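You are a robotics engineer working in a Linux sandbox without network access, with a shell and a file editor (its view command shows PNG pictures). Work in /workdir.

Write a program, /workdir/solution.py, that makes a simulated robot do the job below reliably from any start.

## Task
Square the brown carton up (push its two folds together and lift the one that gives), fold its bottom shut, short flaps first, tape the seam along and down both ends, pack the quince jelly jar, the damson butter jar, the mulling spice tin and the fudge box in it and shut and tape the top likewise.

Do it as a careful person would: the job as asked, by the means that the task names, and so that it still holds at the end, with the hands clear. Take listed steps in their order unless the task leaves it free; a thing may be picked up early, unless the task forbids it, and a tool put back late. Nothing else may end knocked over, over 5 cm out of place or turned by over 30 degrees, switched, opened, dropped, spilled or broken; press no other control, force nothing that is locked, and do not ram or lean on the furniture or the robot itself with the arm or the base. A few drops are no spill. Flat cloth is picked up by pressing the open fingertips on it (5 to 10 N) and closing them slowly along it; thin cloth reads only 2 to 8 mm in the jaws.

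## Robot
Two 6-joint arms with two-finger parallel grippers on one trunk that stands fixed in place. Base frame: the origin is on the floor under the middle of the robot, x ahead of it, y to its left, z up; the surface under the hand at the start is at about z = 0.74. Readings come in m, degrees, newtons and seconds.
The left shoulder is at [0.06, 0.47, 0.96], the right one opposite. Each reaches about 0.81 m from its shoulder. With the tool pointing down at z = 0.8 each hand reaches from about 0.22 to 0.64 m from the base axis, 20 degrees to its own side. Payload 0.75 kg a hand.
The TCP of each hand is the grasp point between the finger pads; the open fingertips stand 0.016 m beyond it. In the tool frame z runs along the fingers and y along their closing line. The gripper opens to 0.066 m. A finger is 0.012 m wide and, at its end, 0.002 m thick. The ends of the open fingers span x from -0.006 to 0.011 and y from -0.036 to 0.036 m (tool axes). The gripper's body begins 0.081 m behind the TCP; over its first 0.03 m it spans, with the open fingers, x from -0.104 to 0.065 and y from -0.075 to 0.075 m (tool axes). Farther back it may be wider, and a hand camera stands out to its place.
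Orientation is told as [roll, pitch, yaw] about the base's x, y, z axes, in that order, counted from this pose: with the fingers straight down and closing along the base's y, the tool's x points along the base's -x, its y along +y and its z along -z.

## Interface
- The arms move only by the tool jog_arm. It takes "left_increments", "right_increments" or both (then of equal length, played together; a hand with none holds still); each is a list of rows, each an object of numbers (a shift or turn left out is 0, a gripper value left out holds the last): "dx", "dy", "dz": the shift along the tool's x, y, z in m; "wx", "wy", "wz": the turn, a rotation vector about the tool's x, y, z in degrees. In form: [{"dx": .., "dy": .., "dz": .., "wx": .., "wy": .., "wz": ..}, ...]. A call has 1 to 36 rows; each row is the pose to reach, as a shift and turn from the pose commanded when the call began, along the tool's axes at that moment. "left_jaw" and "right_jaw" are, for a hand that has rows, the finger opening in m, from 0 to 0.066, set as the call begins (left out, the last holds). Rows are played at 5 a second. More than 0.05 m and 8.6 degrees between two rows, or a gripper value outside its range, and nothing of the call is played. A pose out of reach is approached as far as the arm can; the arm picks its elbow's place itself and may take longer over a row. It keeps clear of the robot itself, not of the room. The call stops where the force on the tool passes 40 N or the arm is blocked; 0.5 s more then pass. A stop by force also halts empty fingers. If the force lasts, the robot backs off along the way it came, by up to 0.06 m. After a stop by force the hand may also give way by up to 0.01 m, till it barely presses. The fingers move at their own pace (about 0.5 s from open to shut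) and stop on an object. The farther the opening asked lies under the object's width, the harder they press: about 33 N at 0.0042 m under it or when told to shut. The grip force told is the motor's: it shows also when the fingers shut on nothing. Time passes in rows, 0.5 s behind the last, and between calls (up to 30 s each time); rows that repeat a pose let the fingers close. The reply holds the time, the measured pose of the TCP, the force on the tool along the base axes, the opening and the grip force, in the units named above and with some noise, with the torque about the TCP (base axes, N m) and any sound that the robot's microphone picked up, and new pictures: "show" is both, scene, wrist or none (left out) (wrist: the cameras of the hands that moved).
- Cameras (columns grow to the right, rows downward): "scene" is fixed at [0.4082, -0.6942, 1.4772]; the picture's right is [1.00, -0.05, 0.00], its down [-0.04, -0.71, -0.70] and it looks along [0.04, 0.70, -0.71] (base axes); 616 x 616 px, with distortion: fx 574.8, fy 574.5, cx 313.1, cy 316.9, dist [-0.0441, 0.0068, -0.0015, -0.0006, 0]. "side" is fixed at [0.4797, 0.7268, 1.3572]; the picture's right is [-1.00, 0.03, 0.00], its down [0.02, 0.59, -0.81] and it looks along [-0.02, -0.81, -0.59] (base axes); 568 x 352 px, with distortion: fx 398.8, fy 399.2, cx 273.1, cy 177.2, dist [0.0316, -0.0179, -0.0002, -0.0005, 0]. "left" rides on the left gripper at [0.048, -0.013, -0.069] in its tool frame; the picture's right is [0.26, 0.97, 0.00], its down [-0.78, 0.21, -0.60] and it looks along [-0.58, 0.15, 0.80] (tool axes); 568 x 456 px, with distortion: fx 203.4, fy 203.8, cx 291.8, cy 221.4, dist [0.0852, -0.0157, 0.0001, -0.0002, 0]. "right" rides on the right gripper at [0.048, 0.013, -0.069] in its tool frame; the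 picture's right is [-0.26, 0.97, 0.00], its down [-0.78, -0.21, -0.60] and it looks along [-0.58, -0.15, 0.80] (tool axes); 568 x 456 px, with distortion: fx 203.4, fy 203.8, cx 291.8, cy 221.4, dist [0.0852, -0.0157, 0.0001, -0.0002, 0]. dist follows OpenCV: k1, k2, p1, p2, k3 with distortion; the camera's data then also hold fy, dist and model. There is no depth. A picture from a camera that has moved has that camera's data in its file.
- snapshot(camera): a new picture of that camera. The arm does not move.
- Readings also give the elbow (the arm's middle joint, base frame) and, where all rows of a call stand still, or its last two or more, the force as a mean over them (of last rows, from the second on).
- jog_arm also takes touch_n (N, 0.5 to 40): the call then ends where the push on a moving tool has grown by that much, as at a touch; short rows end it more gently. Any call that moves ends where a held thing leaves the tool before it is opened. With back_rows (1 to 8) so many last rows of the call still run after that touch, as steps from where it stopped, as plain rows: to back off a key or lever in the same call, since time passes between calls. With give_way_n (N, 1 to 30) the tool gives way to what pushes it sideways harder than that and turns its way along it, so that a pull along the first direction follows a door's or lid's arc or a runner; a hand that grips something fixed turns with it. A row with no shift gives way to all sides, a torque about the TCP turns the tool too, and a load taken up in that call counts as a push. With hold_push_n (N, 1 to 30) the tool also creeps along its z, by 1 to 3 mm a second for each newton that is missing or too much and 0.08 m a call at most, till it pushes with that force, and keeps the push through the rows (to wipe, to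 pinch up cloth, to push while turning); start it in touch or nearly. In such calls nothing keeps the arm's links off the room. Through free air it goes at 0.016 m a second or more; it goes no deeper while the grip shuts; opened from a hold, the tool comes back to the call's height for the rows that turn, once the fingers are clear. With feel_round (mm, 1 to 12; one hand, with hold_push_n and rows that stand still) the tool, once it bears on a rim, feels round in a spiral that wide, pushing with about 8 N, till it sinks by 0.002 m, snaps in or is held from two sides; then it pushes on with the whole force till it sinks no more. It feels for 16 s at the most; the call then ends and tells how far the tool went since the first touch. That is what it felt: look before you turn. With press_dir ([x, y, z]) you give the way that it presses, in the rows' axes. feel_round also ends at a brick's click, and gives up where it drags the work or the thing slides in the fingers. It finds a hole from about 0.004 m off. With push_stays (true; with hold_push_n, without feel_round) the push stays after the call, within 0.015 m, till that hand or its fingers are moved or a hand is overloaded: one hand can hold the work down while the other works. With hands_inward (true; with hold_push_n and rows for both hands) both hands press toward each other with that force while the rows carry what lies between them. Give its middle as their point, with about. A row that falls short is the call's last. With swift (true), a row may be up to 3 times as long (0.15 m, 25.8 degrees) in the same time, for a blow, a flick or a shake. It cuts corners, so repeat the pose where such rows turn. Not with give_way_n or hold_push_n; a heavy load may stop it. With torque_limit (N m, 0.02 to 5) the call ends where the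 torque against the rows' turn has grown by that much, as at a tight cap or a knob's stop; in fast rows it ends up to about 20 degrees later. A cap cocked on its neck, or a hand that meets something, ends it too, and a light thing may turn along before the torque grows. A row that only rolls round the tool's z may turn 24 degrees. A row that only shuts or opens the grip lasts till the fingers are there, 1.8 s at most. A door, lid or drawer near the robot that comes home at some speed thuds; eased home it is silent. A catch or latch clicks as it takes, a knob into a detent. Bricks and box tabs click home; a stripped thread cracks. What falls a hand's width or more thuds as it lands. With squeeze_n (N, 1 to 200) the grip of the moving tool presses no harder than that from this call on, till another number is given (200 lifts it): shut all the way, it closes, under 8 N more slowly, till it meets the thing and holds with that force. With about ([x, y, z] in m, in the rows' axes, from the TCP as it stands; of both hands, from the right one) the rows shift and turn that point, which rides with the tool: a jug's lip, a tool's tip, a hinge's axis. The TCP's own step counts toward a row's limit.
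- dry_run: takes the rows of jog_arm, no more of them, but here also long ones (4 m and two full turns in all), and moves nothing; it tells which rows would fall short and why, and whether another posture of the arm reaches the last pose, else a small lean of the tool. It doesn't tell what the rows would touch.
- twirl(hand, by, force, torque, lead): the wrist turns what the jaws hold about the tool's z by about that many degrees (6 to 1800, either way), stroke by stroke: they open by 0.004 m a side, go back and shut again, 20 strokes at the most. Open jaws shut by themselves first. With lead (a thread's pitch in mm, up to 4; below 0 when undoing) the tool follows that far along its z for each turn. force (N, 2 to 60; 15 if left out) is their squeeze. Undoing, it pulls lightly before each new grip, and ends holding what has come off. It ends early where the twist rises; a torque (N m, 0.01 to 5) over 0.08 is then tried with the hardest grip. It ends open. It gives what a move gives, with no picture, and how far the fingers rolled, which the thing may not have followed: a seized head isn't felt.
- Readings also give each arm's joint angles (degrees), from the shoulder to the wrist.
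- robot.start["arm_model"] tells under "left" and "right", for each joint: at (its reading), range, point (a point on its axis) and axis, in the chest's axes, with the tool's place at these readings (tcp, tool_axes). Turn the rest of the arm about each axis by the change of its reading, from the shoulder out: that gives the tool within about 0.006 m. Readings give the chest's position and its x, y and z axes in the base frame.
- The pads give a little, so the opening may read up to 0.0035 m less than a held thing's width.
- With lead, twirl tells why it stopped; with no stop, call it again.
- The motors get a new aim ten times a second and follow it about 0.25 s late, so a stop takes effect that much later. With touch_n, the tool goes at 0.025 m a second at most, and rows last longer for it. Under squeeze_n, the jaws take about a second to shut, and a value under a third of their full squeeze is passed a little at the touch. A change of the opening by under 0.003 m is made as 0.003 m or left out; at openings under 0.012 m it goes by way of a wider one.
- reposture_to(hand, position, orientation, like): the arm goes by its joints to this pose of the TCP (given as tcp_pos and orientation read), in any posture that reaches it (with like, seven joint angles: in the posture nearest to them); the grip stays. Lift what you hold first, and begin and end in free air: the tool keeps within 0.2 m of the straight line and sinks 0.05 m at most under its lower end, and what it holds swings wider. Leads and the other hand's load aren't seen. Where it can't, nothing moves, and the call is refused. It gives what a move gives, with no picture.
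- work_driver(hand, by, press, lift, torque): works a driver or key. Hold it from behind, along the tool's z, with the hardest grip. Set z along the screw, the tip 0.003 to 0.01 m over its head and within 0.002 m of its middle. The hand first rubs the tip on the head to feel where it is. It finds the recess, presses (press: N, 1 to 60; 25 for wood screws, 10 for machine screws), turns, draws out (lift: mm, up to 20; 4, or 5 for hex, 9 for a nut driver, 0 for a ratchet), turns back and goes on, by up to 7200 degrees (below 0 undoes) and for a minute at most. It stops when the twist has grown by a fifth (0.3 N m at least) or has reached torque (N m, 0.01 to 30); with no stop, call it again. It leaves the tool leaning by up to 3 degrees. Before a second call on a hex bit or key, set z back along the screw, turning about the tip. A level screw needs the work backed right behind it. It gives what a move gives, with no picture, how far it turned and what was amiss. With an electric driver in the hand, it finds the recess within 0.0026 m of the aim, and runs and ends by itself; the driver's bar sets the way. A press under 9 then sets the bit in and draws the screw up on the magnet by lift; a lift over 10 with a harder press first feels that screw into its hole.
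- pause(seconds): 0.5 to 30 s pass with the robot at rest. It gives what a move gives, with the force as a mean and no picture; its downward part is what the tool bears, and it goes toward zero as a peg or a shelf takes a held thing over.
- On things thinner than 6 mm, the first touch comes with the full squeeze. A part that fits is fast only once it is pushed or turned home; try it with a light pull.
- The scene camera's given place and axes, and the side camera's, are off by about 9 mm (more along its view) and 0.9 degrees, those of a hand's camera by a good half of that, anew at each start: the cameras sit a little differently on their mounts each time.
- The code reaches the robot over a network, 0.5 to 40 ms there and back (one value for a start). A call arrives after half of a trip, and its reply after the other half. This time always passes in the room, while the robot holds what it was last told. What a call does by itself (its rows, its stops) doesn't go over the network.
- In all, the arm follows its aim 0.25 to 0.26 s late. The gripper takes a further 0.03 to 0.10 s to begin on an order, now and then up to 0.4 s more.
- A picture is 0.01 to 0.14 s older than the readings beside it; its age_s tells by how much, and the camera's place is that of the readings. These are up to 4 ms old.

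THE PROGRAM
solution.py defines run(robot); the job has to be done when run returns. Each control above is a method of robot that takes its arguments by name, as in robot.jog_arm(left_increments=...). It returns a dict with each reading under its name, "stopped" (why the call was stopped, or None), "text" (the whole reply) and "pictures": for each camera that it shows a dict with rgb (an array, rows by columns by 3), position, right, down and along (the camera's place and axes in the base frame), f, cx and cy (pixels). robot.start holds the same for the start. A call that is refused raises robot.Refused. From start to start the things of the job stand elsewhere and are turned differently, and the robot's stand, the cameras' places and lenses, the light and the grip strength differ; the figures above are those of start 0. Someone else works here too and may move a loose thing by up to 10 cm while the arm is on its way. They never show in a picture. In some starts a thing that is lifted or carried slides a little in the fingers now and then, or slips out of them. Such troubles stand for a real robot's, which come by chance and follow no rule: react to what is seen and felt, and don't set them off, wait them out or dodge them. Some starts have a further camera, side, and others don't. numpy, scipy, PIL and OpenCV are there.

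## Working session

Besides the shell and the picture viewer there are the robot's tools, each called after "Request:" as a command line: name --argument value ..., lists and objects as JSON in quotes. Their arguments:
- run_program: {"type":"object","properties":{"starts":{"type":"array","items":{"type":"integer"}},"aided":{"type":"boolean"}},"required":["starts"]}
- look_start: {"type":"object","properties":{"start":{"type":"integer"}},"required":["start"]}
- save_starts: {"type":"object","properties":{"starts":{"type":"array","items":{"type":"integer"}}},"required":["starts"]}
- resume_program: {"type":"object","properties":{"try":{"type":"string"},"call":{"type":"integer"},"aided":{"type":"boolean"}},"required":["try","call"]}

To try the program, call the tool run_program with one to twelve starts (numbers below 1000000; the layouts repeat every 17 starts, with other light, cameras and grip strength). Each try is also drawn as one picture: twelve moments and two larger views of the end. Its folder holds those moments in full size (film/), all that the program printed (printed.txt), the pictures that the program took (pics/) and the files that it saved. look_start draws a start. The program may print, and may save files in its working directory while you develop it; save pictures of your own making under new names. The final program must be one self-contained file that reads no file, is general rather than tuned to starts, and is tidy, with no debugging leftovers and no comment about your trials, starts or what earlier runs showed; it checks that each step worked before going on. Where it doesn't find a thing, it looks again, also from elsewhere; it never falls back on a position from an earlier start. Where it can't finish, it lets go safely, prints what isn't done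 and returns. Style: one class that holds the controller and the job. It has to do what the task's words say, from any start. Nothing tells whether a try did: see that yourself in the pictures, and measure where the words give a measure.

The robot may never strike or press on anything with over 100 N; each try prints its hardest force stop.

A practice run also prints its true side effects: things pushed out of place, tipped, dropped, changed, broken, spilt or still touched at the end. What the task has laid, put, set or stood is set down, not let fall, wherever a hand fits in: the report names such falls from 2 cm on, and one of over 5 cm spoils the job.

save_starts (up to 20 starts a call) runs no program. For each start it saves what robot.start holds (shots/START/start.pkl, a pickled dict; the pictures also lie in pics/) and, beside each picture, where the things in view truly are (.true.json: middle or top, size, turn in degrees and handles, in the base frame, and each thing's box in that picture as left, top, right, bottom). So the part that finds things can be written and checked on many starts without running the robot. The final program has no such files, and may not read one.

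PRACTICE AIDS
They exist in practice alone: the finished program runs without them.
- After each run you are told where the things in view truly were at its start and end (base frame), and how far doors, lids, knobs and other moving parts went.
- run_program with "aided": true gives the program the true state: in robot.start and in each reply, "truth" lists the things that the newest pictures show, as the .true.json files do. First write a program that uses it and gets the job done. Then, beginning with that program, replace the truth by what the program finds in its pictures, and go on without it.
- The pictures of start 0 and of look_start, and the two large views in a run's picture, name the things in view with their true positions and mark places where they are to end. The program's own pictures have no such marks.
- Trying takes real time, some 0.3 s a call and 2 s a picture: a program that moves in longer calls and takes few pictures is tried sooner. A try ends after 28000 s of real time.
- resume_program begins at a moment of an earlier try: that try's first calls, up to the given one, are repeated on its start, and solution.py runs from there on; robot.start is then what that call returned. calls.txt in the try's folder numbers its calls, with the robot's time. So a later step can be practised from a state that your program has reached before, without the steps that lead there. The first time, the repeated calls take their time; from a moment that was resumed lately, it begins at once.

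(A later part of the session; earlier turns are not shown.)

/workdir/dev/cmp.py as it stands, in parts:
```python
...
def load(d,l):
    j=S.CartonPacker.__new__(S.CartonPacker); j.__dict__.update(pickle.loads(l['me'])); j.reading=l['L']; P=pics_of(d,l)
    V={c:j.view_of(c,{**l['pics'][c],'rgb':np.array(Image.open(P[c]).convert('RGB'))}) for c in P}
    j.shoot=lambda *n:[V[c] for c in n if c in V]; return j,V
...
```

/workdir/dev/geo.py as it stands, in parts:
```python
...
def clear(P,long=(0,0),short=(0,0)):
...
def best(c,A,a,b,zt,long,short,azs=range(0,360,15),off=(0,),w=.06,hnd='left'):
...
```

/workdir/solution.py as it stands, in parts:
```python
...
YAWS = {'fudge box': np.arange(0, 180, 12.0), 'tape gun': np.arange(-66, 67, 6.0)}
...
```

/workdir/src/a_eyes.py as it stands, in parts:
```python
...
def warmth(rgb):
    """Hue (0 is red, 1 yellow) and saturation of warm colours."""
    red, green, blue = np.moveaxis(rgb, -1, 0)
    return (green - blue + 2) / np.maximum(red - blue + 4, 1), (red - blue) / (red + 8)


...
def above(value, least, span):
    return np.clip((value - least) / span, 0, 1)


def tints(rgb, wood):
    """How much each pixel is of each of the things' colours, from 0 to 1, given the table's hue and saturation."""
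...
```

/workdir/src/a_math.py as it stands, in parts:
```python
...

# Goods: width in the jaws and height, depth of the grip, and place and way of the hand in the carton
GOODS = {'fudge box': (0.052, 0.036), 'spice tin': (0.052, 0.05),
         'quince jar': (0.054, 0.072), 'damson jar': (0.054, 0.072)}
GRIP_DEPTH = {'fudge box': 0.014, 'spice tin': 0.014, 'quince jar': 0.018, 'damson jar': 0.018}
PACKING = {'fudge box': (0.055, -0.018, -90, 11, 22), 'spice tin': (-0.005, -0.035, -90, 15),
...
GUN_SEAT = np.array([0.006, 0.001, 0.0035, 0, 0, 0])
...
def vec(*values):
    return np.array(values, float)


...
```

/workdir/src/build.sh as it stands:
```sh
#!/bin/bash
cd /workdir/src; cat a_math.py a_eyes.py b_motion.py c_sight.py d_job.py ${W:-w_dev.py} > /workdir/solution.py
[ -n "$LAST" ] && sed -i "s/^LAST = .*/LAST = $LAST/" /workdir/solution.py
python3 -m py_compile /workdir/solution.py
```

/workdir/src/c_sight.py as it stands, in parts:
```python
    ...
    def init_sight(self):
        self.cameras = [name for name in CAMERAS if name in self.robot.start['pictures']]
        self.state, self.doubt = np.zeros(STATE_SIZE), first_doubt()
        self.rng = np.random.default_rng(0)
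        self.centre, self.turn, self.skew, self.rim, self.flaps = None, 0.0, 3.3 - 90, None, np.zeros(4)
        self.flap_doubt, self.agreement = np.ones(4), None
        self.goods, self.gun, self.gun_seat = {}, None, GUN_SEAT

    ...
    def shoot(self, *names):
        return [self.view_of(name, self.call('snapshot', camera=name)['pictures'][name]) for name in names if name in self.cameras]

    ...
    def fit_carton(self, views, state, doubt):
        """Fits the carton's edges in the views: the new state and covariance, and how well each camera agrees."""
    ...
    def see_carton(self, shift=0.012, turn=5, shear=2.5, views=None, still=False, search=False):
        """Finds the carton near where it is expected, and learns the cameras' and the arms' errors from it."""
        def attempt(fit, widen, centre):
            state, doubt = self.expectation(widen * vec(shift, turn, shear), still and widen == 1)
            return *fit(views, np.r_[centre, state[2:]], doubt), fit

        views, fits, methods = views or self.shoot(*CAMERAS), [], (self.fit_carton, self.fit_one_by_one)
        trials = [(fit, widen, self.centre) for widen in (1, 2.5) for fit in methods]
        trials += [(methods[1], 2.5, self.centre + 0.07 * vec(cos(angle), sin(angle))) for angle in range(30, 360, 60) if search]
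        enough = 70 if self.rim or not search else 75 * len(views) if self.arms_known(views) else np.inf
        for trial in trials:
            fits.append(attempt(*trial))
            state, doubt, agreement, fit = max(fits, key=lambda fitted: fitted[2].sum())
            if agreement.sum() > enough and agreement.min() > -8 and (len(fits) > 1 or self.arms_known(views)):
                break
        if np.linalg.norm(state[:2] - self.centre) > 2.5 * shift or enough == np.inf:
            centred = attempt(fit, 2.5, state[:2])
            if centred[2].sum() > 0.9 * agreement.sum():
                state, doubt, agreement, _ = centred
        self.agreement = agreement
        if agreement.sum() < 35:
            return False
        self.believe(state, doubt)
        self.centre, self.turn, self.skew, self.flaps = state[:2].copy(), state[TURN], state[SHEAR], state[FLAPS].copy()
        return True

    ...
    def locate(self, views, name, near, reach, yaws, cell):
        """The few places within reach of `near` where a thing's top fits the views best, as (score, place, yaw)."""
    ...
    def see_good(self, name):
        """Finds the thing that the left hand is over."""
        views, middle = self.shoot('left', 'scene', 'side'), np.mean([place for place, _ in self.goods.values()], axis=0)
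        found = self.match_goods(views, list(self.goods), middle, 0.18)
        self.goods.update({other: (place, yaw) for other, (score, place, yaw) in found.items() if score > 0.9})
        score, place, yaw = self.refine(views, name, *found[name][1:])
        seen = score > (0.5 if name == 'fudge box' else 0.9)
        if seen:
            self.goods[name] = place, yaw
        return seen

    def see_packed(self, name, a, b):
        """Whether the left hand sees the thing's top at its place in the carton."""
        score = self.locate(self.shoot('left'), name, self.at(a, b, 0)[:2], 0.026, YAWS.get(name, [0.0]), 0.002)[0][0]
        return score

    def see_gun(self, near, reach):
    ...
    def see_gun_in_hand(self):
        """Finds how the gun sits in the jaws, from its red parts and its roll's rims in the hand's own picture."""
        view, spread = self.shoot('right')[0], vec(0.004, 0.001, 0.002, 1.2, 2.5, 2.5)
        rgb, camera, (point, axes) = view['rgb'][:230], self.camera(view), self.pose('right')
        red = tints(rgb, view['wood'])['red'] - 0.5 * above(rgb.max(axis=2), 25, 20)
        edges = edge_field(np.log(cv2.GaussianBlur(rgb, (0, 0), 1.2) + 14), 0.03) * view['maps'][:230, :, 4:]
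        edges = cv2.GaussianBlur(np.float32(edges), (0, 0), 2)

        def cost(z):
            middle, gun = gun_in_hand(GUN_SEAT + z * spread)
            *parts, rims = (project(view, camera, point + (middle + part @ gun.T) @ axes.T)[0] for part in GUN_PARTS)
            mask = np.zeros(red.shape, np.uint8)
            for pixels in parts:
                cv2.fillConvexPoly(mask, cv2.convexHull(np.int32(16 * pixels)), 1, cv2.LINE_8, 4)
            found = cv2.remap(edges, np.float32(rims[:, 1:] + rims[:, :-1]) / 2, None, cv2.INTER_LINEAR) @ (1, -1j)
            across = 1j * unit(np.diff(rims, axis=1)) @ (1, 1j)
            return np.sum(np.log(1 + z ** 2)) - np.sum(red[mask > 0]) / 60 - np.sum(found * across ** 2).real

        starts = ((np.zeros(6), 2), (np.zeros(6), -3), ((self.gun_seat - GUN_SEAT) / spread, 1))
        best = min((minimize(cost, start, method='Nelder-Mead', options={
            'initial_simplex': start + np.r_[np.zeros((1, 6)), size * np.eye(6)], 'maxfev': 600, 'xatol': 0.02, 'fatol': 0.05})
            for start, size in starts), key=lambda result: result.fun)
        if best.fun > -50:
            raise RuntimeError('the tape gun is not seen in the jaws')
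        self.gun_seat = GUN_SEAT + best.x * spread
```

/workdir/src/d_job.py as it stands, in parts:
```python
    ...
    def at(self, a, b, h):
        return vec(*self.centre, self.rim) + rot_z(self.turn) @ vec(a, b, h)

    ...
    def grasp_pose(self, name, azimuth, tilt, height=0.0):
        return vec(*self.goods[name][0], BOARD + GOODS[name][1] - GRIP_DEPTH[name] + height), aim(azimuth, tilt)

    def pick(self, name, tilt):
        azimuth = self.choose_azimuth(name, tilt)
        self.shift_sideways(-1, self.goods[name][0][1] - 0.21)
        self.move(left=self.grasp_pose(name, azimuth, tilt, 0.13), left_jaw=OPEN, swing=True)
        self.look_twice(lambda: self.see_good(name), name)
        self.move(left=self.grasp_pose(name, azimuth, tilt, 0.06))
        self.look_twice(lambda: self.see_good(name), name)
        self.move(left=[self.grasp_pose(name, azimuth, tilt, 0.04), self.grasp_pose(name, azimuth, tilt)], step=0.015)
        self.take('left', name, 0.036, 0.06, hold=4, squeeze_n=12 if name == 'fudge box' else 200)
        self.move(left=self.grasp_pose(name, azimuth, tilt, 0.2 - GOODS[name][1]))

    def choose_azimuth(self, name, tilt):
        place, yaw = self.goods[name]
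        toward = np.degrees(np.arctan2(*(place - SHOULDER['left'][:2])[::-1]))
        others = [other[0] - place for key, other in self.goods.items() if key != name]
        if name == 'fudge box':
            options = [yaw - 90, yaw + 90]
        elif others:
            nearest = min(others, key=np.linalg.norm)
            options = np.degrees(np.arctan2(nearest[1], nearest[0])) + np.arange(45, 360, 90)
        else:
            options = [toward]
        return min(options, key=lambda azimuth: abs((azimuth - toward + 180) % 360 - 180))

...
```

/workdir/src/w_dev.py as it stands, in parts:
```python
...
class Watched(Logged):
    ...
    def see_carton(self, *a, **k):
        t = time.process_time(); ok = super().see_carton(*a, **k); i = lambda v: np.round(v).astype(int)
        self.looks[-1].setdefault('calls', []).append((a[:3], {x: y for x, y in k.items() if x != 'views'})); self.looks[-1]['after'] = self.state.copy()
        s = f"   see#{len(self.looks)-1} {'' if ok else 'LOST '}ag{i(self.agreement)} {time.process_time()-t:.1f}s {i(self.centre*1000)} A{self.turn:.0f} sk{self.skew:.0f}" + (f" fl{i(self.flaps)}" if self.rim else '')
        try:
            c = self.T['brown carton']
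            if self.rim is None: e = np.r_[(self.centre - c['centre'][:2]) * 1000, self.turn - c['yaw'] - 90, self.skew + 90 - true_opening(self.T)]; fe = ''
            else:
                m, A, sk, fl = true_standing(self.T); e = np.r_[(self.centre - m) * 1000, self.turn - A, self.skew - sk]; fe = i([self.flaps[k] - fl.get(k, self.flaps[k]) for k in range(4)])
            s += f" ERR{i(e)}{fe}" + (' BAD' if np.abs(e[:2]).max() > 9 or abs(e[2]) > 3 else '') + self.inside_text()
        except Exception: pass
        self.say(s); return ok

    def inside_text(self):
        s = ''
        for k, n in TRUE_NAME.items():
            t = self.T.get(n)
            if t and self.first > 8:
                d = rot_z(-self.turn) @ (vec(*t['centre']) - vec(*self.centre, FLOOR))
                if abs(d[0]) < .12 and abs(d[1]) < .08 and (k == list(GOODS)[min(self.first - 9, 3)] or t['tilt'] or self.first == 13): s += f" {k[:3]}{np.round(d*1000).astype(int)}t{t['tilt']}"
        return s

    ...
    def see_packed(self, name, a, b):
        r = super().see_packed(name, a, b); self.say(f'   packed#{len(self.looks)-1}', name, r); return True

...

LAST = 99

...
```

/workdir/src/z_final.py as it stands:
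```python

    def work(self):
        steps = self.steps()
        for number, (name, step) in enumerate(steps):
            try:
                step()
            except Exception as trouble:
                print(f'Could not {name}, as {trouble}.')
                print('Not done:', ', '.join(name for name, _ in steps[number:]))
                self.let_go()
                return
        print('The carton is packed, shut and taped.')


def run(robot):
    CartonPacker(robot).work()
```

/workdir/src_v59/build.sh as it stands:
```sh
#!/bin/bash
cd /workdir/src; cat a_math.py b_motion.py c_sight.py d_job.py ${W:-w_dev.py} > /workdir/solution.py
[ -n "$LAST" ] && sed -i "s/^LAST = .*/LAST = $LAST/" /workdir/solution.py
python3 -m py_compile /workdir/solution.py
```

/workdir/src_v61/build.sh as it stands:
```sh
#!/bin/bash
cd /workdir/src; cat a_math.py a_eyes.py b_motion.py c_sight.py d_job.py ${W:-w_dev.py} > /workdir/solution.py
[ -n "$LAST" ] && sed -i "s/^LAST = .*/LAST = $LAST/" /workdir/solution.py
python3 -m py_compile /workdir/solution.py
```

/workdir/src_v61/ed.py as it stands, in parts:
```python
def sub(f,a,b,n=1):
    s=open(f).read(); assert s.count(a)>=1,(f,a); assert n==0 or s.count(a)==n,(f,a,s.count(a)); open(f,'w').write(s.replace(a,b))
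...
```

```bash
cd /workdir/dev; cat seatv.py; cat dfl.py | head -30
```

```text
import sys,pickle,glob,numpy as np,cv2
from ov import pics_of
from PIL import Image
from dfl import true_gun,S
tiles=[]
for spec in sys.argv[1:]:
    run,name,idx=spec.split(':'); d=glob.glob('/workdir/runs/'+run)[0]
    l=[l for l in pickle.load(open(d+'/looks.pkl','rb')) if l['at'][0].startswith(name) and pickle.loads(l['me'])['gun_lifted'] and 'right' in l['pics']][int(idx)]
    j=S.CartonPacker.__new__(S.CartonPacker); j.__dict__.update(pickle.loads(l['me'])); j.reading=l['L']
    v=j.view_of('right',{**l['pics']['right'],'rgb':np.array(Image.open(pics_of(d,l)['right']).convert('RGB'))}); j.shoot=lambda *a:[v]
    j.see_gun_in_hand(); p,A=j.pose('right'); mid,seat=S.gun_in_hand(j.gun_seat); t=l['T']['red tape gun']; G=true_gun(t,A@seat)
    K=2; im=cv2.resize(np.uint8(255*(np.clip(v['rgb'],0,255)/255)**.6),None,fx=K,fy=K,interpolation=cv2.INTER_CUBIC)
    for (c,R),col in (((p+A@mid,A@seat),(0,255,0)),((np.array(t['centre']),G),(0,0,255))):
        for part in S.GUN_PARTS[:2]: cv2.polylines(im,[cv2.convexHull(np.int32(K*S.project(v,j.camera(v),c+part@R.T)[0]))],True,col,1)
        for part in S.GUN_PARTS[2]: cv2.polylines(im,[np.int32(K*S.project(v,j.camera(v),c+part@R.T)[0])],False,col,1)
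        cv2.polylines(im,[np.int32(K*S.project(v,j.camera(v),c+(S.GUN_ROLLER+[[0,0,-.024],[0,0,.024]])@R.T)[0])],False,col,2)
    tiles.append(im[0:420,120:760])
while len(tiles)%2: tiles.append(0*tiles[0])
Image.fromarray(np.vstack([np.hstack(tiles[i:i+2]) for i in range(0,len(tiles),2)])).save('/tmp/m.png')
"true gun pose in the read tool frame, relative to the nominal seat"
import re,sys,glob,pickle,numpy as np
sys.path.insert(0,'/workdir'); import solution as S
from scipy.optimize import least_squares
def true_gun(t,guess):
    d=np.subtract(t['handles'][0],t['centre'])
    def res(r):
        G=guess@S.from_rotvec(r)
        return np.r_[(G@[-.093,-.0165,0]-d)*1000/.5,(np.degrees(np.arccos(G[2,2]))-t['tilt'])/.3,((np.degrees(np.arctan2(G[1,0],G[0,0]))-t['yaw']+180)%360-180)*np.hypot(G[0,0],G[1,0])/.4,r/15]
    return guess@S.from_rotvec(least_squares(res,np.zeros(3)).x)
def rows(d,st):
    L=pickle.load(open(d+'/log.pkl','rb')); txt=open(d+'/out.txt').read(); K=pickle.load(open(d+'/looks.pkl','rb'))
    m=re.search(rf'=== {st} .* call=(\d+)',txt)
    if not m: return
    n0=int(m.group(1)); m2=re.search(rf'=== {int(st)+1} .* call=(\d+)',txt); n1=int(m2.group(1)) if m2 else 9999
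    j=S.CartonPacker.__new__(S.CartonPacker); j.__dict__.update(pickle.loads([k for k in K if k['n']<=n0][-1]['me'])); C=None
    for l in L[:n1]:
        T={t['name'].replace('brown carton ',''):t for t in l['L'].get('truth',[])}
        try: C=S.true_standing(T)[:2]; rim=T['brown carton']['centre'][2]+(.05 if int(st)==5 else .053)
        except Exception: pass
        if l['n']<n0 or l['control']!='jog_arm' or 'handles' not in T.get('red tape gun',{}): continue
        j.reading=l['L']; p,A=j.pose('right'); mid,seat=S.gun_in_hand(S.GUN_SEAT); t=T['red tape gun']
        G=true_gun(t,A@seat); r=S.to_rotvec(A.T@G@seat.T@np.eye(3))
        M=S.rot_z(C[1]); roller=(t['centre']+G@S.GUN_ROLLER-np.r_[C[0],rim])@M; g=M.T@G
        grip=A.T@(t['centre']+G@(S.GUN_GRIP-S.GUN_SEAT[:3])-p)+[0,0,.016]
        h=l['L'].get('heard') or []; h=h.split(',') if isinstance(h,str) else h
        gl=l.get('goal'); cmd=S.to_rotvec(gl['right'][1].T@A) if gl else np.zeros(3)
        yield dict(n=l['n'],at=l.get('at'),r=r,grip=grip,roller=roller,lam=np.degrees(np.arctan2(g[0,0],-g[2,0])),skew=np.degrees(np.arcsin(g[0,2])),side=np.degrees(np.arcsin(g[2,2])),h=''.join(x.strip()[0].upper() for x in h),
                   cmd=cmd,lag=(p-gl['right'][0])@M if gl else np.zeros(3),w=l['L']['right_grip_width'],C=C,tq=A.T@l['L']['right_ft_torque'])
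if __name__=='__main__':
```

```bash
cd /workdir/runs; grep -E "refine#[0-9]+ +(spi.* 1.04|tap.* 0.86)" 06[0-2]_*/out.txt; cd ../dev; python3 seatv.py 062_start132:tape_near:1 062_start132:tape_near:2 062_start132:tape_near:3 062_start132:tape_near:4;  python3 seat.py "062_start132"; python3 dfl.py 062_start132 16 466 482
```

```text
060_start107/out.txt:   refine#2  tap[ 446 -511]ERR[ 4 -2]2 0.86
060_start109/out.txt:   refine#34  spi[473 380]ERR[-4  4] 1.04
_start132 tape_ true 0,5,-0 est 0,5,-1 e -4,-4,-1 | check true -2,5,0 est -0,6,1 e -1,-1,-2 | tape_ true 2,4,-5 est 1,4,-5 e -2,-4,1 | tape_ true -0,7,-2 est -0,8,-2 e -1,-3,-0 | tape_ true -1,14,4 est -4,1,0 e 21,-2,-50 | tape_ true -0,16,6 est -1,3,2 e 24,5,-52 | break true -1,10,4 est -2,10,2 e -1,-3,3 | strok true -2,10,3 est 0,10,2 e 1,3,1 | tape_ true -0,6,-3 est 1,8,-2 e -3,-4,7 | break true 0,7,-1 est 1,9,-2 e -1,-1,7 | strok true -1,7,-3 est 0,9,-2 e -2,-2,6 | tape_ true 0,8,-5 est 0,9,-4 e -2,-3,7 | tape_ true -2,12,-4 est -0,14,-4 e 1,4,1 | check true -3,14,5 est -2,14,3 e 3,5,-1
19 [ 1.6 -0.7 -4.3  0.3 -0.8 -0.8] [ 7.5  2.9 16.3  1.4  4.4  1.5] 0.20282292366027832
# _start132 16
```

View /tmp/m.png

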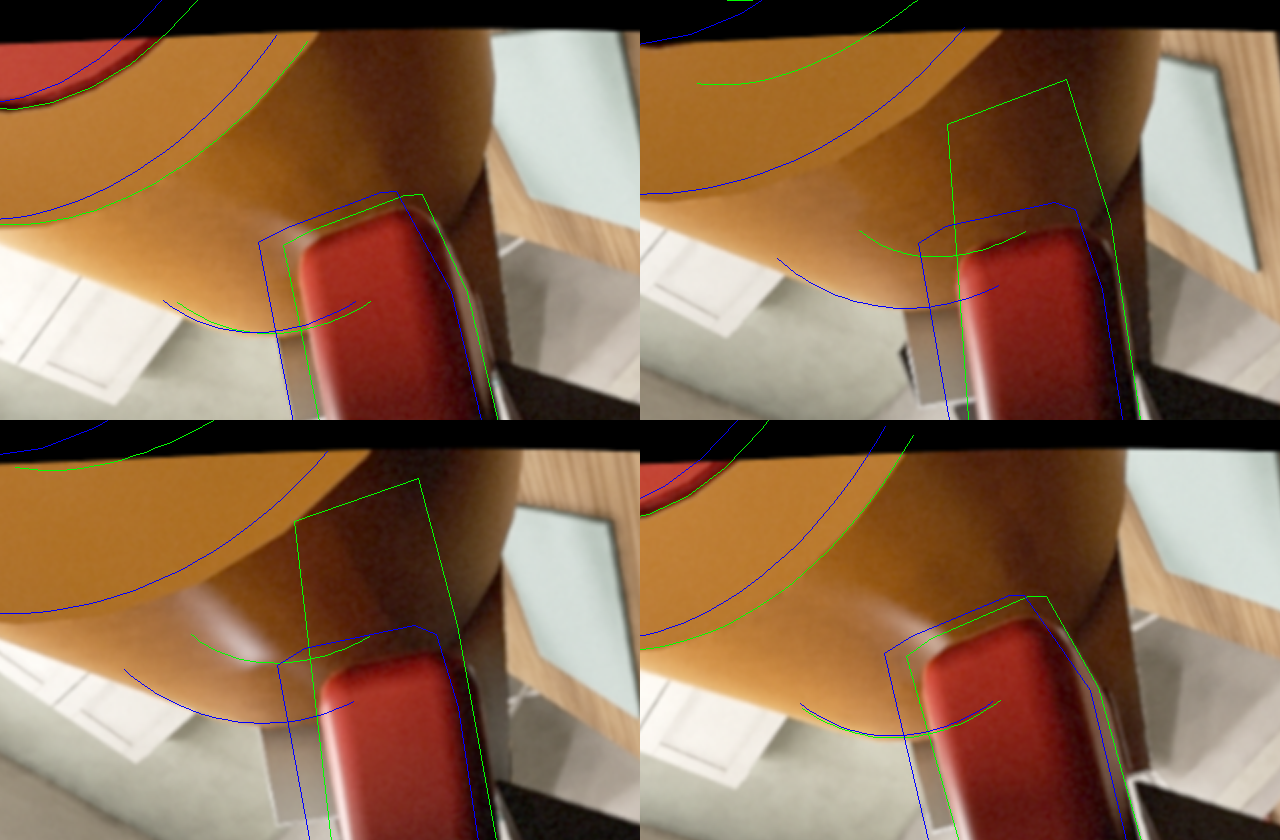

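```bash
cd /workdir/dev; cat seat2.py; ls -la seats.pkl
```

```text
import sys,pickle,glob,os,numpy as np,cv2
from ov import pics_of
from PIL import Image
from dfl import true_gun,S
from scipy.optimize import minimize
cv2.setNumThreads(1)
def load():
    D=[]
    for d in sorted(glob.glob('/workdir/runs/06*')):
        for l in pickle.load(open(d+'/looks.pkl','rb')):
            me=pickle.loads(l['me'])
            if not me['gun_lifted'] or 'right' not in l['pics'] or 'handles' not in l['T'].get('red tape gun',{}): continue
            j=S.CartonPacker.__new__(S.CartonPacker); j.__dict__.update(me); j.reading=l['L']
            v=j.view_of('right',{**l['pics']['right'],'rgb':np.array(Image.open(pics_of(d,l)['right']).convert('RGB'))})
            p,A=j.pose('right'); t=l['T']['red tape gun']; G=true_gun(t,A@S.gun_in_hand(S.GUN_SEAT)[1]); cam=j.camera(v)
            D.append(dict(d=d[-9:],at=l['at'][0],step=l['step'],v=dict(focal=v['focal'],middle=v['middle']),rgb=v['rgb'][:230].astype(np.float16),known=v['maps'][:230,:,4:].astype(np.uint8),wood=v['wood'],cam=(A.T@(cam[0]-p),A.T@cam[1]),c=A.T@(t['centre']-p),G=A.T@G))
    return D
if not os.path.exists('seats.pkl'): pickle.dump(load(),open('seats.pkl','wb'))
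D=pickle.load(open('seats.pkl','rb'))
P0=dict(floor=.02,blur=2.,wt=1.,low=1.,w1=.025,w2=-.023,R=.053,hw=.027,hr=.036,su=.004,sv=.001,sw=.002,rx=1.2,ry=2.5,rz=2.5,red=60,hu=-.018,ht=.014,piv=0.)
def fit(x,P):
    rgb=x['rgb'].astype(np.float32); spread=np.array([P[k] for k in ('su','sv','sw','rx','ry','rz')])
    red=S.tints(rgb,x['wood'])['red']-.5*S.above(rgb.max(axis=2),25,20)
    edges=cv2.GaussianBlur(np.float32(S.edge_field(np.log(cv2.GaussianBlur(rgb,(0,0),1.2)+14),P['floor'])*x['known']),(0,0),P['blur'])
    parts=[np.c_[S.disc(P['hr'],.0345,.009),np.full(36,P['hw'])],np.array([(u,-.0165+s*(.011-b),w) for u,b in ((-.085,0),(P['hu']-.003,0),(P['hu'],.003)) for s in (-1,1) for w in (P['ht']-b,-.02)]),
           np.array([[(.0345+P['R']*S.cos(a),.009+P['R']*S.sin(a),w) for a in np.linspace(f,l,31)] for w,f,l in ((P['w1'],150,215),(P['w2'],130,195))])]
    def seat(z):
        m,g=S.gun_in_hand(S.GUN_SEAT+z*spread); pv=np.array([0,0,P['piv']]); return m+pv-S.from_rotvec(z[3:]*spread[3:])@pv,g
    def cost(z):
        m,g=seat(z); *ps,rims=(S.project(x['v'],x['cam'],m+q@g.T)[0] for q in parts); mask=np.zeros(red.shape,np.uint8)
        for px in ps: cv2.fillConvexPoly(mask,cv2.convexHull(np.int32(16*px)),1,cv2.LINE_8,4)
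        st=np.diff(rims,axis=1)@(1,1j); al=-(cv2.remap(edges,np.float32(rims[:,1:]+rims[:,:-1])/2,None,cv2.INTER_LINEAR)@(1,-1j)*(st/np.abs(st))**2).real
        return np.sum(np.log(1+z**2))-np.sum(red[mask>0])/P['red']-P['wt']*al.sum(1)@(1,P['low'])
    b=min((minimize(cost,np.zeros(6),method='Nelder-Mead',options={'initial_simplex':np.r_[np.zeros((1,6)),s*np.eye(6)],'maxfev':600,'xatol':.02,'fatol':.05}) for s in (2,-3)),key=lambda r:r.fun)
    m,g=seat(b.x); return np.r_[(m+g@S.GUN_ROLLER-x['c']-x['G']@S.GUN_ROLLER)@x['G']*1000,b.fun]
def test(o):
    E=np.array([fit(x,{**P0,**o}) for x in D]); big=np.array([x['at'][:5]=='check' for x in D])
    print(o,'mean',E.mean(0).round(1),'sd',E.std(0).round(1),'check w',E[big,2].mean().round(1),E[big,2].std().round(1),'worst',np.sort(E[:,2])[[0,1,2,-2,-1]].round(),flush=True); return E
if __name__=='__main__':
    from multiprocessing import Pool
    Pool(2).map(test,eval(sys.argv[1]),1)
-rw-r--r-- 1 agent agent 109808751 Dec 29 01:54 seats.pkl
```

```bash
cd /workdir/dev; rm seats.pkl; python3 - <<'E'
import re
s=open('seat2.py').read()
s=s.replace("c=A.T@(t['centre']-p),G=A.T@G))","c=A.T@(t['centre']-p),G=A.T@G,prev=me['gun_seat']))")
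s=s.replace("P0=dict(floor=.02,blur=2.,wt=1.,low=1.,w1=.025,w2=-.023,R=.053,","P0=dict(h0=.38,h1=.12,more=0,floor=.03,blur=2.,wt=1.,low=1.,w1=.026,w2=-.023,R=.051,")
s=s.replace("red=S.tints(rgb,x['wood'])['red']-.5*","hue,sat=S.warmth(rgb); red=S.above(P['h0'],hue,P['h1'])*S.above(sat,.15,.15)*S.above(rgb[...,0],25,20)-.5*")
s=s.replace("b=min((minimize(cost,np.zeros(6),method='Nelder-Mead',options={'initial_simplex':np.r_[np.zeros((1,6)),s*np.eye(6)],'maxfev':600,'xatol':.02,'fatol':.05}) for s in (2,-3)),key=lambda r:r.fun)",
"st=[(np.zeros(6),2),(np.zeros(6),-3),((x['prev']-S.GUN_SEAT)/spread,1)]\n    if P['more']: st[0]=(np.array([0,0,1,0,5,1.]),1.5)\n    b=min((minimize(cost,z,method='Nelder-Mead',options={'initial_simplex':z+np.r_[np.zeros((1,6)),s*np.eye(6)],'maxfev':600,'xatol':.02,'fatol':.05}) for z,s in st),key=lambda r:r.fun)")
s=s.replace("'worst',","'fun',np.sort(E[:,3])[-3:].round(),'worst',")
open('seat2.py','w').write(s)
E
export OMP_NUM_THREADS=1; time python3 seat2.py "[{},dict(h0=.28,h1=.12),dict(h0=.22,h1=.1),dict(h0=.28,h1=.12,more=1),dict(h0=.22,h1=.1,more=1),dict(h0=.3,h1=.2,more=1)]"
```

```text
{'h0': 0.28, 'h1': 0.12} mean [   0.6    1.7   -0.8 -114.6] sd [ 2.5  3.9  5.9 14.8] check w 0.3 5.0 fun [-69. -67. -56.] worst [-63. -18. -16.   9.  10.]
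{} mean [   0.5    1.1   -1.3 -124.6] sd [ 3.1  3.5  6.1 15. ] check w -0.2 4.5 fun [-80. -70. -64.] worst [-52. -51. -18.   7.   8.]
{'h0': 0.22, 'h1': 0.1} mean [   0.7    2.2   -0.8 -102.1] sd [ 2.5  4.2  5.1 15.7] check w -0.2 4.9 fun [-65. -64. -56.] worst [-44. -18. -14.   9.   9.]
{'h0': 0.28, 'h1': 0.12, 'more': 1} mean [   0.5    1.7   -0.5 -114.7] sd [ 2.4  3.9  4.1 14.4] check w 0.5 4.6 fun [-73. -69. -68.] worst [-16. -16. -15.   8.   8.]
{'h0': 0.22, 'h1': 0.1, 'more': 1} mean [   0.7    2.1   -0.4 -102.1] sd [ 2.4  4.   4.2 15.5] check w 0.6 3.9 fun [-65. -65. -64.] worst [-18. -12. -12.   8.   9.]
{'h0': 0.3, 'h1': 0.2, 'more': 1} mean [   0.5    1.8   -0.4 -104. ] sd [ 2.4  3.9  4.2 14.7] check w 0.7 3.9 fun [-71. -67. -66.] worst [-17. -16. -13.   8.   8.]
real	3m38.041s
user	5m59.557s
sys	0m9.210s
```

```bash
cd /workdir/dev; cat mv.py; cat > jump.py <<'E'
import sys,glob,pickle,numpy as np
for d in sorted(glob.glob('/workdir/runs/'+sys.argv[1])):
    try: L=pickle.load(open(d+'/log.pkl','rb'))
    except Exception: continue
    last={}
    for k,l in enumerate(L):
        for t in l['L'].get('truth',[]):
            n=t['name']
            if 'centre' not in t or ('carton ' in n): continue
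            p=np.array(t['centre'])
            if n in last and np.linalg.norm(p-last[n][0])>.012:
                hands=[np.array(x['L'][h+'_tcp_pos']) for x in L[max(0,last[n][1]):k+1] for h in ('left','right') if h+'_tcp_pos' in x['L']]
                near=min(min(np.linalg.norm(h-p),np.linalg.norm(h-last[n][0])) for h in hands) if hands else 9
                if near>(.2 if 'carton' in n else .13 if 'gun' in n else .06) and p[2]<.8 and l['n']<330: print(d[-12:],l['n'],l.get('at'),n,last[n][0],p,round(near,2))
            last[n]=(p,k)
E
python3 jump.py "0[3-6]*" | head -30
```

```text
"mv.py runs name : when did the thing move"
import sys,glob,pickle,numpy as np
for d in sorted(glob.glob('/workdir/runs/'+sys.argv[1])):
    L=pickle.load(open(d+'/log.pkl','rb')); last=None; at=None
    for l in L:
        at=l.get('at',at)
        for t in l['L'].get('truth',[]):
            if sys.argv[2] in t['name']:
                c=np.array(t['centre'])
                if last is None: print(d[-9:],t['name'],t)
                elif np.abs(c-last).max()>.0015: print('  ',l['n'],at,np.round((c-last)*1000),t['tilt'],t['yaw'])
                else: continue
                last=c
/054_start16 316 ('pick', 771) quince jelly jar [ 0.344 -0.018  0.78 ] [ 0.353 -0.007  0.782] 0.14
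/054_start16 316 ('pick', 771) mulling spice tin [ 0.341 -0.088  0.769] [ 0.347 -0.076  0.776] 0.19
s/057_start0 326 ('slide_to_top_place', 833) quince jelly jar [0.384 0.001 0.78 ] [ 0.429 -0.116  0.78 ] 0.08
s/057_start0 326 ('slide_to_top_place', 833) damson butter jar [ 0.327 -0.027  0.783] [ 0.368 -0.1    0.783] 0.12
s/057_start0 326 ('slide_to_top_place', 833) mulling spice tin [ 0.38  -0.068  0.769] [ 0.381 -0.166  0.769] 0.12
s/057_start0 326 ('slide_to_top_place', 833) fudge box [ 0.449 -0.054  0.765] [ 0.442 -0.2    0.765] 0.08
s/057_start2 283 ('shift_sideways', 757) mulling spice tin [ 0.369 -0.06   0.769] [ 0.372 -0.116  0.769] 0.07
s/057_start2 283 ('shift_sideways', 757) fudge box [ 0.438 -0.037  0.765] [ 0.442 -0.094  0.765] 0.1
s/057_start2 299 ('shift_sideways', 757) fudge box [ 0.442 -0.094  0.765] [ 0.442 -0.039  0.765] 0.08
s/057_start7 315 ('slide_to_top_place', 833) quince jelly jar [ 0.344 -0.004  0.78 ] [ 0.407 -0.102  0.78 ] 0.07
s/057_start7 315 ('slide_to_top_place', 833) damson butter jar [ 0.288 -0.036  0.783] [ 0.344 -0.095  0.783] 0.12
s/057_start7 315 ('slide_to_top_place', 833) mulling spice tin [ 0.348 -0.07   0.769] [ 0.372 -0.158  0.769] 0.12
s/057_start7 315 ('slide_to_top_place', 833) fudge box [ 0.417 -0.057  0.765] [ 0.436 -0.187  0.765] 0.09
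s/059_start1 315 ('slide_to_top_place', 845) quince jelly jar [ 0.328 -0.021  0.78 ] [ 0.389 -0.108  0.78 ] 0.07
s/059_start1 315 ('slide_to_top_place', 845) damson butter jar [ 0.267 -0.04   0.783] [ 0.327 -0.093  0.783] 0.12
s/059_start1 315 ('slide_to_top_place', 845) mulling spice tin [ 0.334 -0.083  0.769] [ 0.363 -0.164  0.769] 0.11
s/059_start1 315 ('slide_to_top_place', 845) fudge box [ 0.4   -0.058  0.765] [ 0.432 -0.177  0.765] 0.1
/059_start11 322 ('slide_to_top_place', 845) quince jelly jar [ 0.342 -0.019  0.781] [ 0.396 -0.114  0.781] 0.07
/059_start11 322 ('slide_to_top_place', 845) damson butter jar [ 0.277 -0.049  0.784] [ 0.324 -0.106  0.784] 0.13
/059_start11 322 ('slide_to_top_place', 845) mulling spice tin [ 0.343 -0.086  0.768] [ 0.362 -0.172  0.768] 0.12
/059_start11 322 ('slide_to_top_place', 845) fudge box [ 0.411 -0.065  0.766] [ 0.431 -0.189  0.766] 0.09
060_start103 329 ('slide_to_top_place', 1512) quince jelly jar [ 0.345 -0.027  0.78 ] [ 0.402 -0.121  0.78 ] 0.07
060_start103 329 ('slide_to_top_place', 1512) damson butter jar [ 0.282 -0.055  0.784] [ 0.334 -0.113  0.784] 0.12
060_start103 329 ('slide_to_top_place', 1512) mulling spice tin [ 0.343 -0.091  0.768] [ 0.368 -0.176  0.768] 0.11
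060_start103 329 ('slide_to_top_place', 1512) fudge box [ 0.408 -0.076  0.765] [ 0.432 -0.196  0.765] 0.09
060_start104 299 ('shift_sideways', 1424) mulling spice tin [ 0.371 -0.067  0.769] [ 0.371 -0.112  0.769] 0.07
060_start104 299 ('shift_sideways', 1424) fudge box [ 0.438 -0.054  0.765] [ 0.437 -0.098  0.765] 0.1
060_start104 317 ('shift_sideways', 1424) fudge box [ 0.437 -0.099  0.765] [ 0.438 -0.057  0.765] 0.08
060_start111 283 ('shift_sideways', 1424) fudge box [ 0.418 -0.06   0.765] [ 0.417 -0.091  0.765] 0.11
060_start111 301 ('shift_sideways', 1424) fudge box [ 0.417 -0.091  0.765] [ 0.417 -0.062  0.765] 0.09
```

```bash
cd /workdir/dev; python3 jump.py "0[0-6]*" | grep -v -E "slide_to_top|shift_sideways" | head -20; ls ../runs | wc -l; ls ../runs | sed 's/.*start//' | sort -n | uniq | tr '\n' ' '
```

```text
150
0 1 2 3 4 5 6 7 8 9 10 11 12 13 14 15 16 102 103 104 105 106 107 109 111 113 115 117 118 119 120 121 122 123 125 127 129 130 131 132 133 Traceback (most recent call last):
  File "/workdir/dev/jump.py", line 7, in <module>
    for t in l['L'].get('truth',[]):
             ~^^^^^
TypeError: tuple indices must be integers or slices, not str
```

```bash
cd /workdir/dev; python3 jump.py "0[3-6]*" | grep -v -E "slide_to_top|shift_sideways" | head -20; tail -5 ../runs/062_start120/calls.txt; grep -il "moved\|someone" ../runs/*/calls.txt ../runs/*/printed.txt | head
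```

```text
/054_start16 316 ('pick', 771) quince jelly jar [ 0.344 -0.018  0.78 ] [ 0.353 -0.007  0.782] 0.14
/054_start16 316 ('pick', 771) mulling spice tin [ 0.341 -0.088  0.769] [ 0.347 -0.076  0.776] 0.19
060_start118 248 ('pick', 1441) brown carton [ 0.347 -0.203  0.792] [ 0.347 -0.217  0.792] 0.21
465 604.7 s jog_arm
466 604.7 s snapshot
467 604.8 s snapshot
468 604.8 s snapshot
469 604.8 s snapshot
../runs/020_start1/printed.txt
../runs/020_start4/printed.txt
```

```bash
cd /workdir/src; grep -i "moved\|someone" ../runs/020_start1/printed.txt | head -3; python3 - <<'E'
from ed import *
sub('c_sight.py',"red = tints(rgb, view['wood'])['red'] - 0.5 * above(rgb.max(axis=2), 25, 20)","red = tints(rgb, view['wood'])['red'] * above(0.28, warmth(rgb)[0], 0.12) - 0.5 * above(rgb.max(axis=2), 25, 20)")
sub('c_sight.py',"starts = ((np.zeros(6), 2), (np.zeros(6), -3), ((self.gun_seat - GUN_SEAT) / spread, 1))","starts = ((vec(0, 0, 1, 0, 5, 1), 1.5), (np.zeros(6), -3), ((self.gun_seat - GUN_SEAT) / spread, 1))")
sub('c_sight.py',"if best.fun > -50:","if best.fun > -40:")
sub('c_sight.py',"""        score = self.locate(self.shoot('left'), name, self.at(a, b, 0)[:2], 0.026, YAWS.get(name, [0.0]), 0.002)[0][0]
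        return score
""","""        return self.locate(self.shoot('left'), name, self.at(a, b, 0)[:2], 0.026, YAWS.get(name, [0.0]), 0.002)[0][0] > 0.7
""")
sub('c_sight.py',"""        seen = score > (0.5 if name == 'fudge box' else 0.9)
        if seen:
            self.goods[name] = place, yaw
        return seen
""","""        if score > 0.8:
            self.goods[name] = place, yaw
        return score > 0.8
""")
sub('c_sight.py',"        self.flap_doubt, self.agreement = np.ones(4), None\n","        self.flap_doubt = np.ones(4)\n")
sub('c_sight.py',"        self.agreement = agreement\n","")
sub('a_math.py',"""# Goods: width in the jaws and height, depth of the grip, and place and way of the hand in the carton
GOODS = {'fudge box': (0.052, 0.036), 'spice tin': (0.052, 0.05),
         'quince jar': (0.054, 0.072), 'damson jar': (0.054, 0.072)}
""","""# Goods: their heights, the depth of the grip, and the place and way of the hand in the carton
GOODS = {'fudge box': 0.036, 'spice tin': 0.05, 'quince jar': 0.072, 'damson jar': 0.072}
""")
s=open('d_job.py').read(); print(s.count('GOODS[name][1]')); open('d_job.py','w').write(s.replace('GOODS[name][1]','GOODS[name]'))
sub('w_dev.py',"""        t = time.process_time(); ok = super().see_carton(*a, **k);""","""        t = time.process_time(); self.agreement = np.zeros(4); ok = super().see_carton(*a, **k); FITS.clear();""")
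sub('w_dev.py',"""    def inside_text(self):""","""    def fit_carton(self, *a):
        FITS.append(super().fit_carton(*a)); return FITS[-1]

    def fit_one_by_one(self, *a):
        FITS.append(super().fit_one_by_one(*a)); return FITS[-1]

    def believe(self, state, doubt):
        self.agreement = next((r[2] for r in FITS[::-1] if r[0] is state), np.zeros(4)); super().believe(state, doubt)

    def inside_text(self):""")
sub('w_dev.py',"LAST = 99","FITS = []\nLAST = 99")
sub('w_dev.py',"name, r); return True","name, r); return r")
E
grep -n "GOODS" fake2.py w_dev.py; bash build.sh; python3 -m pyflakes ../solution.py 2>&1 | head; cd ../dev; OMP_NUM_THREADS=1 python3 seat.py "062_start13*" | tail -1
```

```text
Refused: row 1 steps farther than a row can; nothing moved
3
fake2.py:84:                if s.first>=9 and n==list(S.GOODS)[s.first-9 if s.first<13 else 0]: continue
fake2.py:85:                d=np.hypot(np.maximum(np.linalg.norm(P[:,:2]-c,axis=1)-(.036 if n[0]=='f' else .027),0),np.maximum(P[:,2]-.748-S.GOODS[n][1],0)).min()
w_dev.py:185:                if abs(d[0]) < .12 and abs(d[1]) < .08 and (k == list(GOODS)[min(self.first - 9, 3)] or t['tilt'] or self.first == 13): s += f" {k[:3]}{np.round(d*1000).astype(int)}t{t['tilt']}"
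python3.13: No module named pyflakes
51 [ 1.1  2.1 -0.1  1.3  0.8 -0.4] [2.8 4.1 3.9 1.4 0.8 1.3] 0.22588539123535156
```

```bash
cd /workdir/src; sed -i 's/S.GOODS\[n\]\[1\]/S.GOODS[n]/' fake2.py; bash build.sh; (time python3 fake2.py 0 5 13) 2>&1 | tail -12 | cut -c1-200; W=z_final.py bash build.sh; cat > unused.py <<'E'
import ast,re,builtins
s=open('/workdir/solution.py').read(); t=ast.parse(s)
loads={n.id for n in ast.walk(t) if isinstance(n,ast.Name) and isinstance(n.ctx,ast.Load)}
attrs={n.attr for n in ast.walk(t) if isinstance(n,ast.Attribute) and isinstance(n.ctx,ast.Load)}
for n in t.body:
    if isinstance(n,ast.Assign):
        for x in ast.walk(n):
            if isinstance(x,ast.Name) and isinstance(x.ctx,ast.Store) and x.id not in loads: print('const',x.id)
    if isinstance(n,ast.FunctionDef) and n.name not in loads: print('func',n.name)
    if isinstance(n,(ast.Import,ast.ImportFrom)):
        for a in n.names:
            if (a.asname or a.name) not in loads: print('import',a.name)
    if isinstance(n,ast.ClassDef):
        for m in n.body:
            if isinstance(m,ast.FunctionDef) and m.name not in attrs: print('method',m.name)
for n in ast.walk(t):
    if isinstance(n,ast.Attribute) and isinstance(n.ctx,ast.Store) and n.attr not in attrs: print('attr',n.attr)
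    if isinstance(n,ast.FunctionDef):
        l={x.id for x in ast.walk(n) if isinstance(x,ast.Name) and isinstance(x.ctx,ast.Load)}
        for x in ast.walk(n):
            if isinstance(x,ast.Name) and isinstance(x.ctx,ast.Store) and x.id not in l and x.id!='_': print('local',n.name,x.id)
        for a in n.args.args:
            if a.arg not in l and a.arg!='self': print('arg',n.name,a.arg)
L=s.splitlines(); print(len(L),'lines; over 130:',sum(len(x)>130 for x in L),'over 120:',sum(len(x)>120 for x in L),max(map(len,L)))
E
python3 unused.py
```

```text
14 fold_right_flap 1224 right fast joint : 0:-25 5:-23 13:-23
14 fold_right_flap 1224 right platform : 0:19 5:14 13:14
14 fold_right_flap 1227 right platform : 5:19 13:19
14 fold_short_flaps 1176 left platform : 0:13 5:13 13:13
14 fold_short_flaps 1185 hands : 0:15 5:15 13:15
14 trap_short_flaps 1142 hands : 0:20 5:19 13:19
16 hold_beside_seam 1407 hands : 0:29
16 lift_gun 1361 left fast joint : 0:-21 5:-20 13:-20

real	0m22.860s
user	0m18.759s
sys	0m0.163s
method __init__
func run
arg choose_azimuth tilt
1696 lines; over 130: 19 over 120: 70 153
```

```bash
cd /workdir/src; python3 - <<'E'
from ed import *
sub('d_job.py',"self.choose_azimuth(name, tilt)","self.choose_azimuth(name)")
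sub('d_job.py',"def choose_azimuth(self, name, tilt):","def choose_azimuth(self, name):")
E
awk 'length>126 {print FILENAME":"FNR": "$0}' a_math.py a_eyes.py b_motion.py c_sight.py d_job.py z_final.py
```

```text
a_math.py:52: MOUNT, WOBBLE, JOINTS = ({name: slice(first + 18 * k, first + 18 * k + 6) for k, name in enumerate(CAMERAS)} for first in (11, 17, 23))
a_eyes.py:107:     samples = np.dstack([cv2.remap(view['maps'][..., part], flat, None, cv2.INTER_LINEAR) for part in (slice(3), slice(3, 5))])
a_eyes.py:110:     energy = (gaussian_filter1d(shades, 1.0, axis=1, order=1) ** 2 + 1.7 * gaussian_filter1d(shades, 1.0, axis=1, order=2) ** 2)
a_eyes.py:182:     return cv2.remap(view['rgb'], pixels, None, cv2.INTER_LINEAR), cv2.remap(view['maps'][..., 4], pixels, None, cv2.INTER_LINEAR)
a_eyes.py:194:             'gold': np.maximum(above(yellower + 0.6 * deeper, 0.05, 0.08) * above(yellower, -0.01, 0.04) * above(1.25, hue, 0.2)
a_eyes.py:218:     mask = cv2.fillPoly(np.zeros((2 * size + 1,) * 2, np.uint8), [np.int32(16 * (outline / cell + size))], 255, cv2.LINE_AA, 4) / 255
a_eyes.py:221:     return np.dstack([mask / mask.sum() - 0.7 * rim / rim.sum(), 1.5 * edges / np.linalg.norm(edges, axis=2).sum()]).astype(np.float32)
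a_eyes.py:239:              np.array([[(0.0345 + 0.051 * cos(angle), 0.009 + 0.051 * sin(angle), w) for angle in np.linspace(first, first + 65, 31)]
b_motion.py:108:         longest = max(np.linalg.norm(np.diff([self.sent[hand][0]] + [command[0][0] for command in commands], axis=0), axis=1).max()
c_sight.py:19:         return [self.view_of(name, self.call('snapshot', camera=name)['pictures'][name]) for name in names if name in self.cameras]
c_sight.py:61:             plates = carton_plates(shear, np.zeros(4), np.zeros(4)) + vec(HALF_WIDE * sin(shear), HALF_WIDE * cos(shear), WALL / 2)
c_sight.py:79:         moved = {k: edge_pieces(self.plates(state + nudges * (np.arange(STATE_SIZE) == k)))[:, :2].mean(axis=1) for k in range(11)}
c_sight.py:101:             parts.append((np.einsum('mc,mcz->mz', across, shifts), odds, 1.6 * np.hypot(1.2, 0.0015 * view['focal'][0] / depth),
c_sight.py:163:         for group in [[view for view in views if view['name'] not in HANDS]] + [[view] for view in views if view['name'] in HANDS]:
c_sight.py:181:         trials += [(methods[1], 2.5, self.centre + 0.07 * vec(cos(angle), sin(angle))) for angle in range(30, 360, 60) if search]
c_sight.py:229:         scores = np.array([np.mean([cv2.matchTemplate(field, template(outline @ rot_z(yaw)[:2, :2].T, size, cell), cv2.TM_CCORR)
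c_sight.py:249:             return sum(score for score, _, _ in choice) + 0.25 * sum(stayed) - 9 * np.sum(gaps < 0.045) - 0.15 * np.sum(gaps > 0.17)
c_sight.py:275:         score, place, yaw = self.refine(views, 'tape gun', *self.locate(views, 'tape gun', near, reach, YAWS['tape gun'], 0.003)[0][1:])
c_sight.py:300:             'initial_simplex': start + np.r_[np.zeros((1, 6)), size * np.eye(6)], 'maxfev': 600, 'xatol': 0.02, 'fatol': 0.05})
d_job.py:82:                          (self.goal['right'][0] + way * (1.1 + 0.008 / np.linalg.norm(way)) - vec(0, 0, 0.003), axes)], step=0.01)
d_job.py:107:                     'right': (self.flat(-0.025, -0.131 - 2 * HALF_WIDE * cos(self.opening), TABLE + height + 0.005), right_axes)}
d_job.py:117:         self.move(left=(left + left_height * up - 0.018 * inward, left_axes), right=(right + 0.012 * inward, right_axes), step=0.01)
d_job.py:122:             if slid or press > (0.022 if self.opening < 8 else 0.005) or np.linalg.norm(self.reading['right_wrist_force']) > 30:
d_job.py:152:             radius, depth = np.interp(angle, (30, 50, 72, 88), (0.144, 0.147, 0.147, 0.15)), np.interp(angle, (72, 88), (0, 0.01))
d_job.py:170:         self.move(right=back + [(back[-1][0] - 0.04 * inward, back[-1][1])], left=[left_pose(max(angle, 110)) for angle in angles])
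d_job.py:204:         self.move(right=[(vec(0.45, -0.17, 0.99), aim(pitched, 0)), hanging(pitched + 25, 0.05), hanging(180 + self.turn, 0.028)],
d_job.py:205:                   left=[(self.at(-0.2, 0.14, 0.15), aim(self.turn - 15, 35)), (self.at(-0.22, -0.01, 0.13), aim(self.turn, 50))],
d_job.py:289:         self.move(right=[(self.at(*place), upright) for place in ((0.019, -0.015, 0.034), (0.005, -0.02, 0.005), (0.002, -0.028, -0.025))],
d_job.py:304:             return self.at(-0.04, side * np.interp(angle, (-60, -30), (0.17, 0.105)), np.interp(angle, (-60, -30), (0, 0.03))), axes
d_job.py:305:         return self.on_flap(LEFT if side > 0 else RIGHT, angle, np.interp(angle, (-30, 30, 90), (0.05, 0.056, 0.046)), 0.05 if side > 0 else -0.04), axes
d_job.py:314:             self.move(left=[(self.at(-0.12, 0.16, 0.11), aim(-60, 45)), raised(self.push('left', start), 0.08)], left_jaw=0.02, swing=True)
d_job.py:490:         self.move(right=[self.gun_pose(a, h, 10, 0.002) for a, h in ((0.1, 0.012), (0.095, 0.014), (0.085, 0), (0.05, -0.004))],
d_job.py:511:             self.move(left=[(self.at(-0.08, 0.07, 0.06), aim(self.turn - 30, 30)), (self.at(0, 0.06, 0.04), axes)], swing=True)
d_job.py:512:             self.move(left=[(self.at(0, 0.052, 0.004), axes), (self.at(-0.003, 0.063, -0.028), axes)], left_jaw=0.04, step=0.018)
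d_job.py:518:         """Each rip tells of 2 cm laid. The gun turns in the jaws as it tilts and presses, so it is seen anew for each press."""
d_job.py:601:         self.carry(vec(self.centre[0], lane), 0, lambda hand, part: self.clamp(hand, gap, -0.045, 40 - 15 * part ** 2, 180), 8)
d_job.py:630:             return self.on_flap(LEFT if side > 0 else RIGHT, -angle, 0.052) + vec(0, 0, height) + 0.033 * side * axes[:, 1], axes
d_job.py:649:         way_in = ((0.1, 0.02, 35), (0.075, -0.02, 30), (0.012, -0.045, 27)) if pushing else ((-0.03, 0.06, 70), (-0.03, -0.022, 75))
d_job.py:755:         taping = [('fetch the tape gun', self.fetch_gun), ('tape the seam', self.lay_tape), ('put the gun back', self.put_gun_back)]
```

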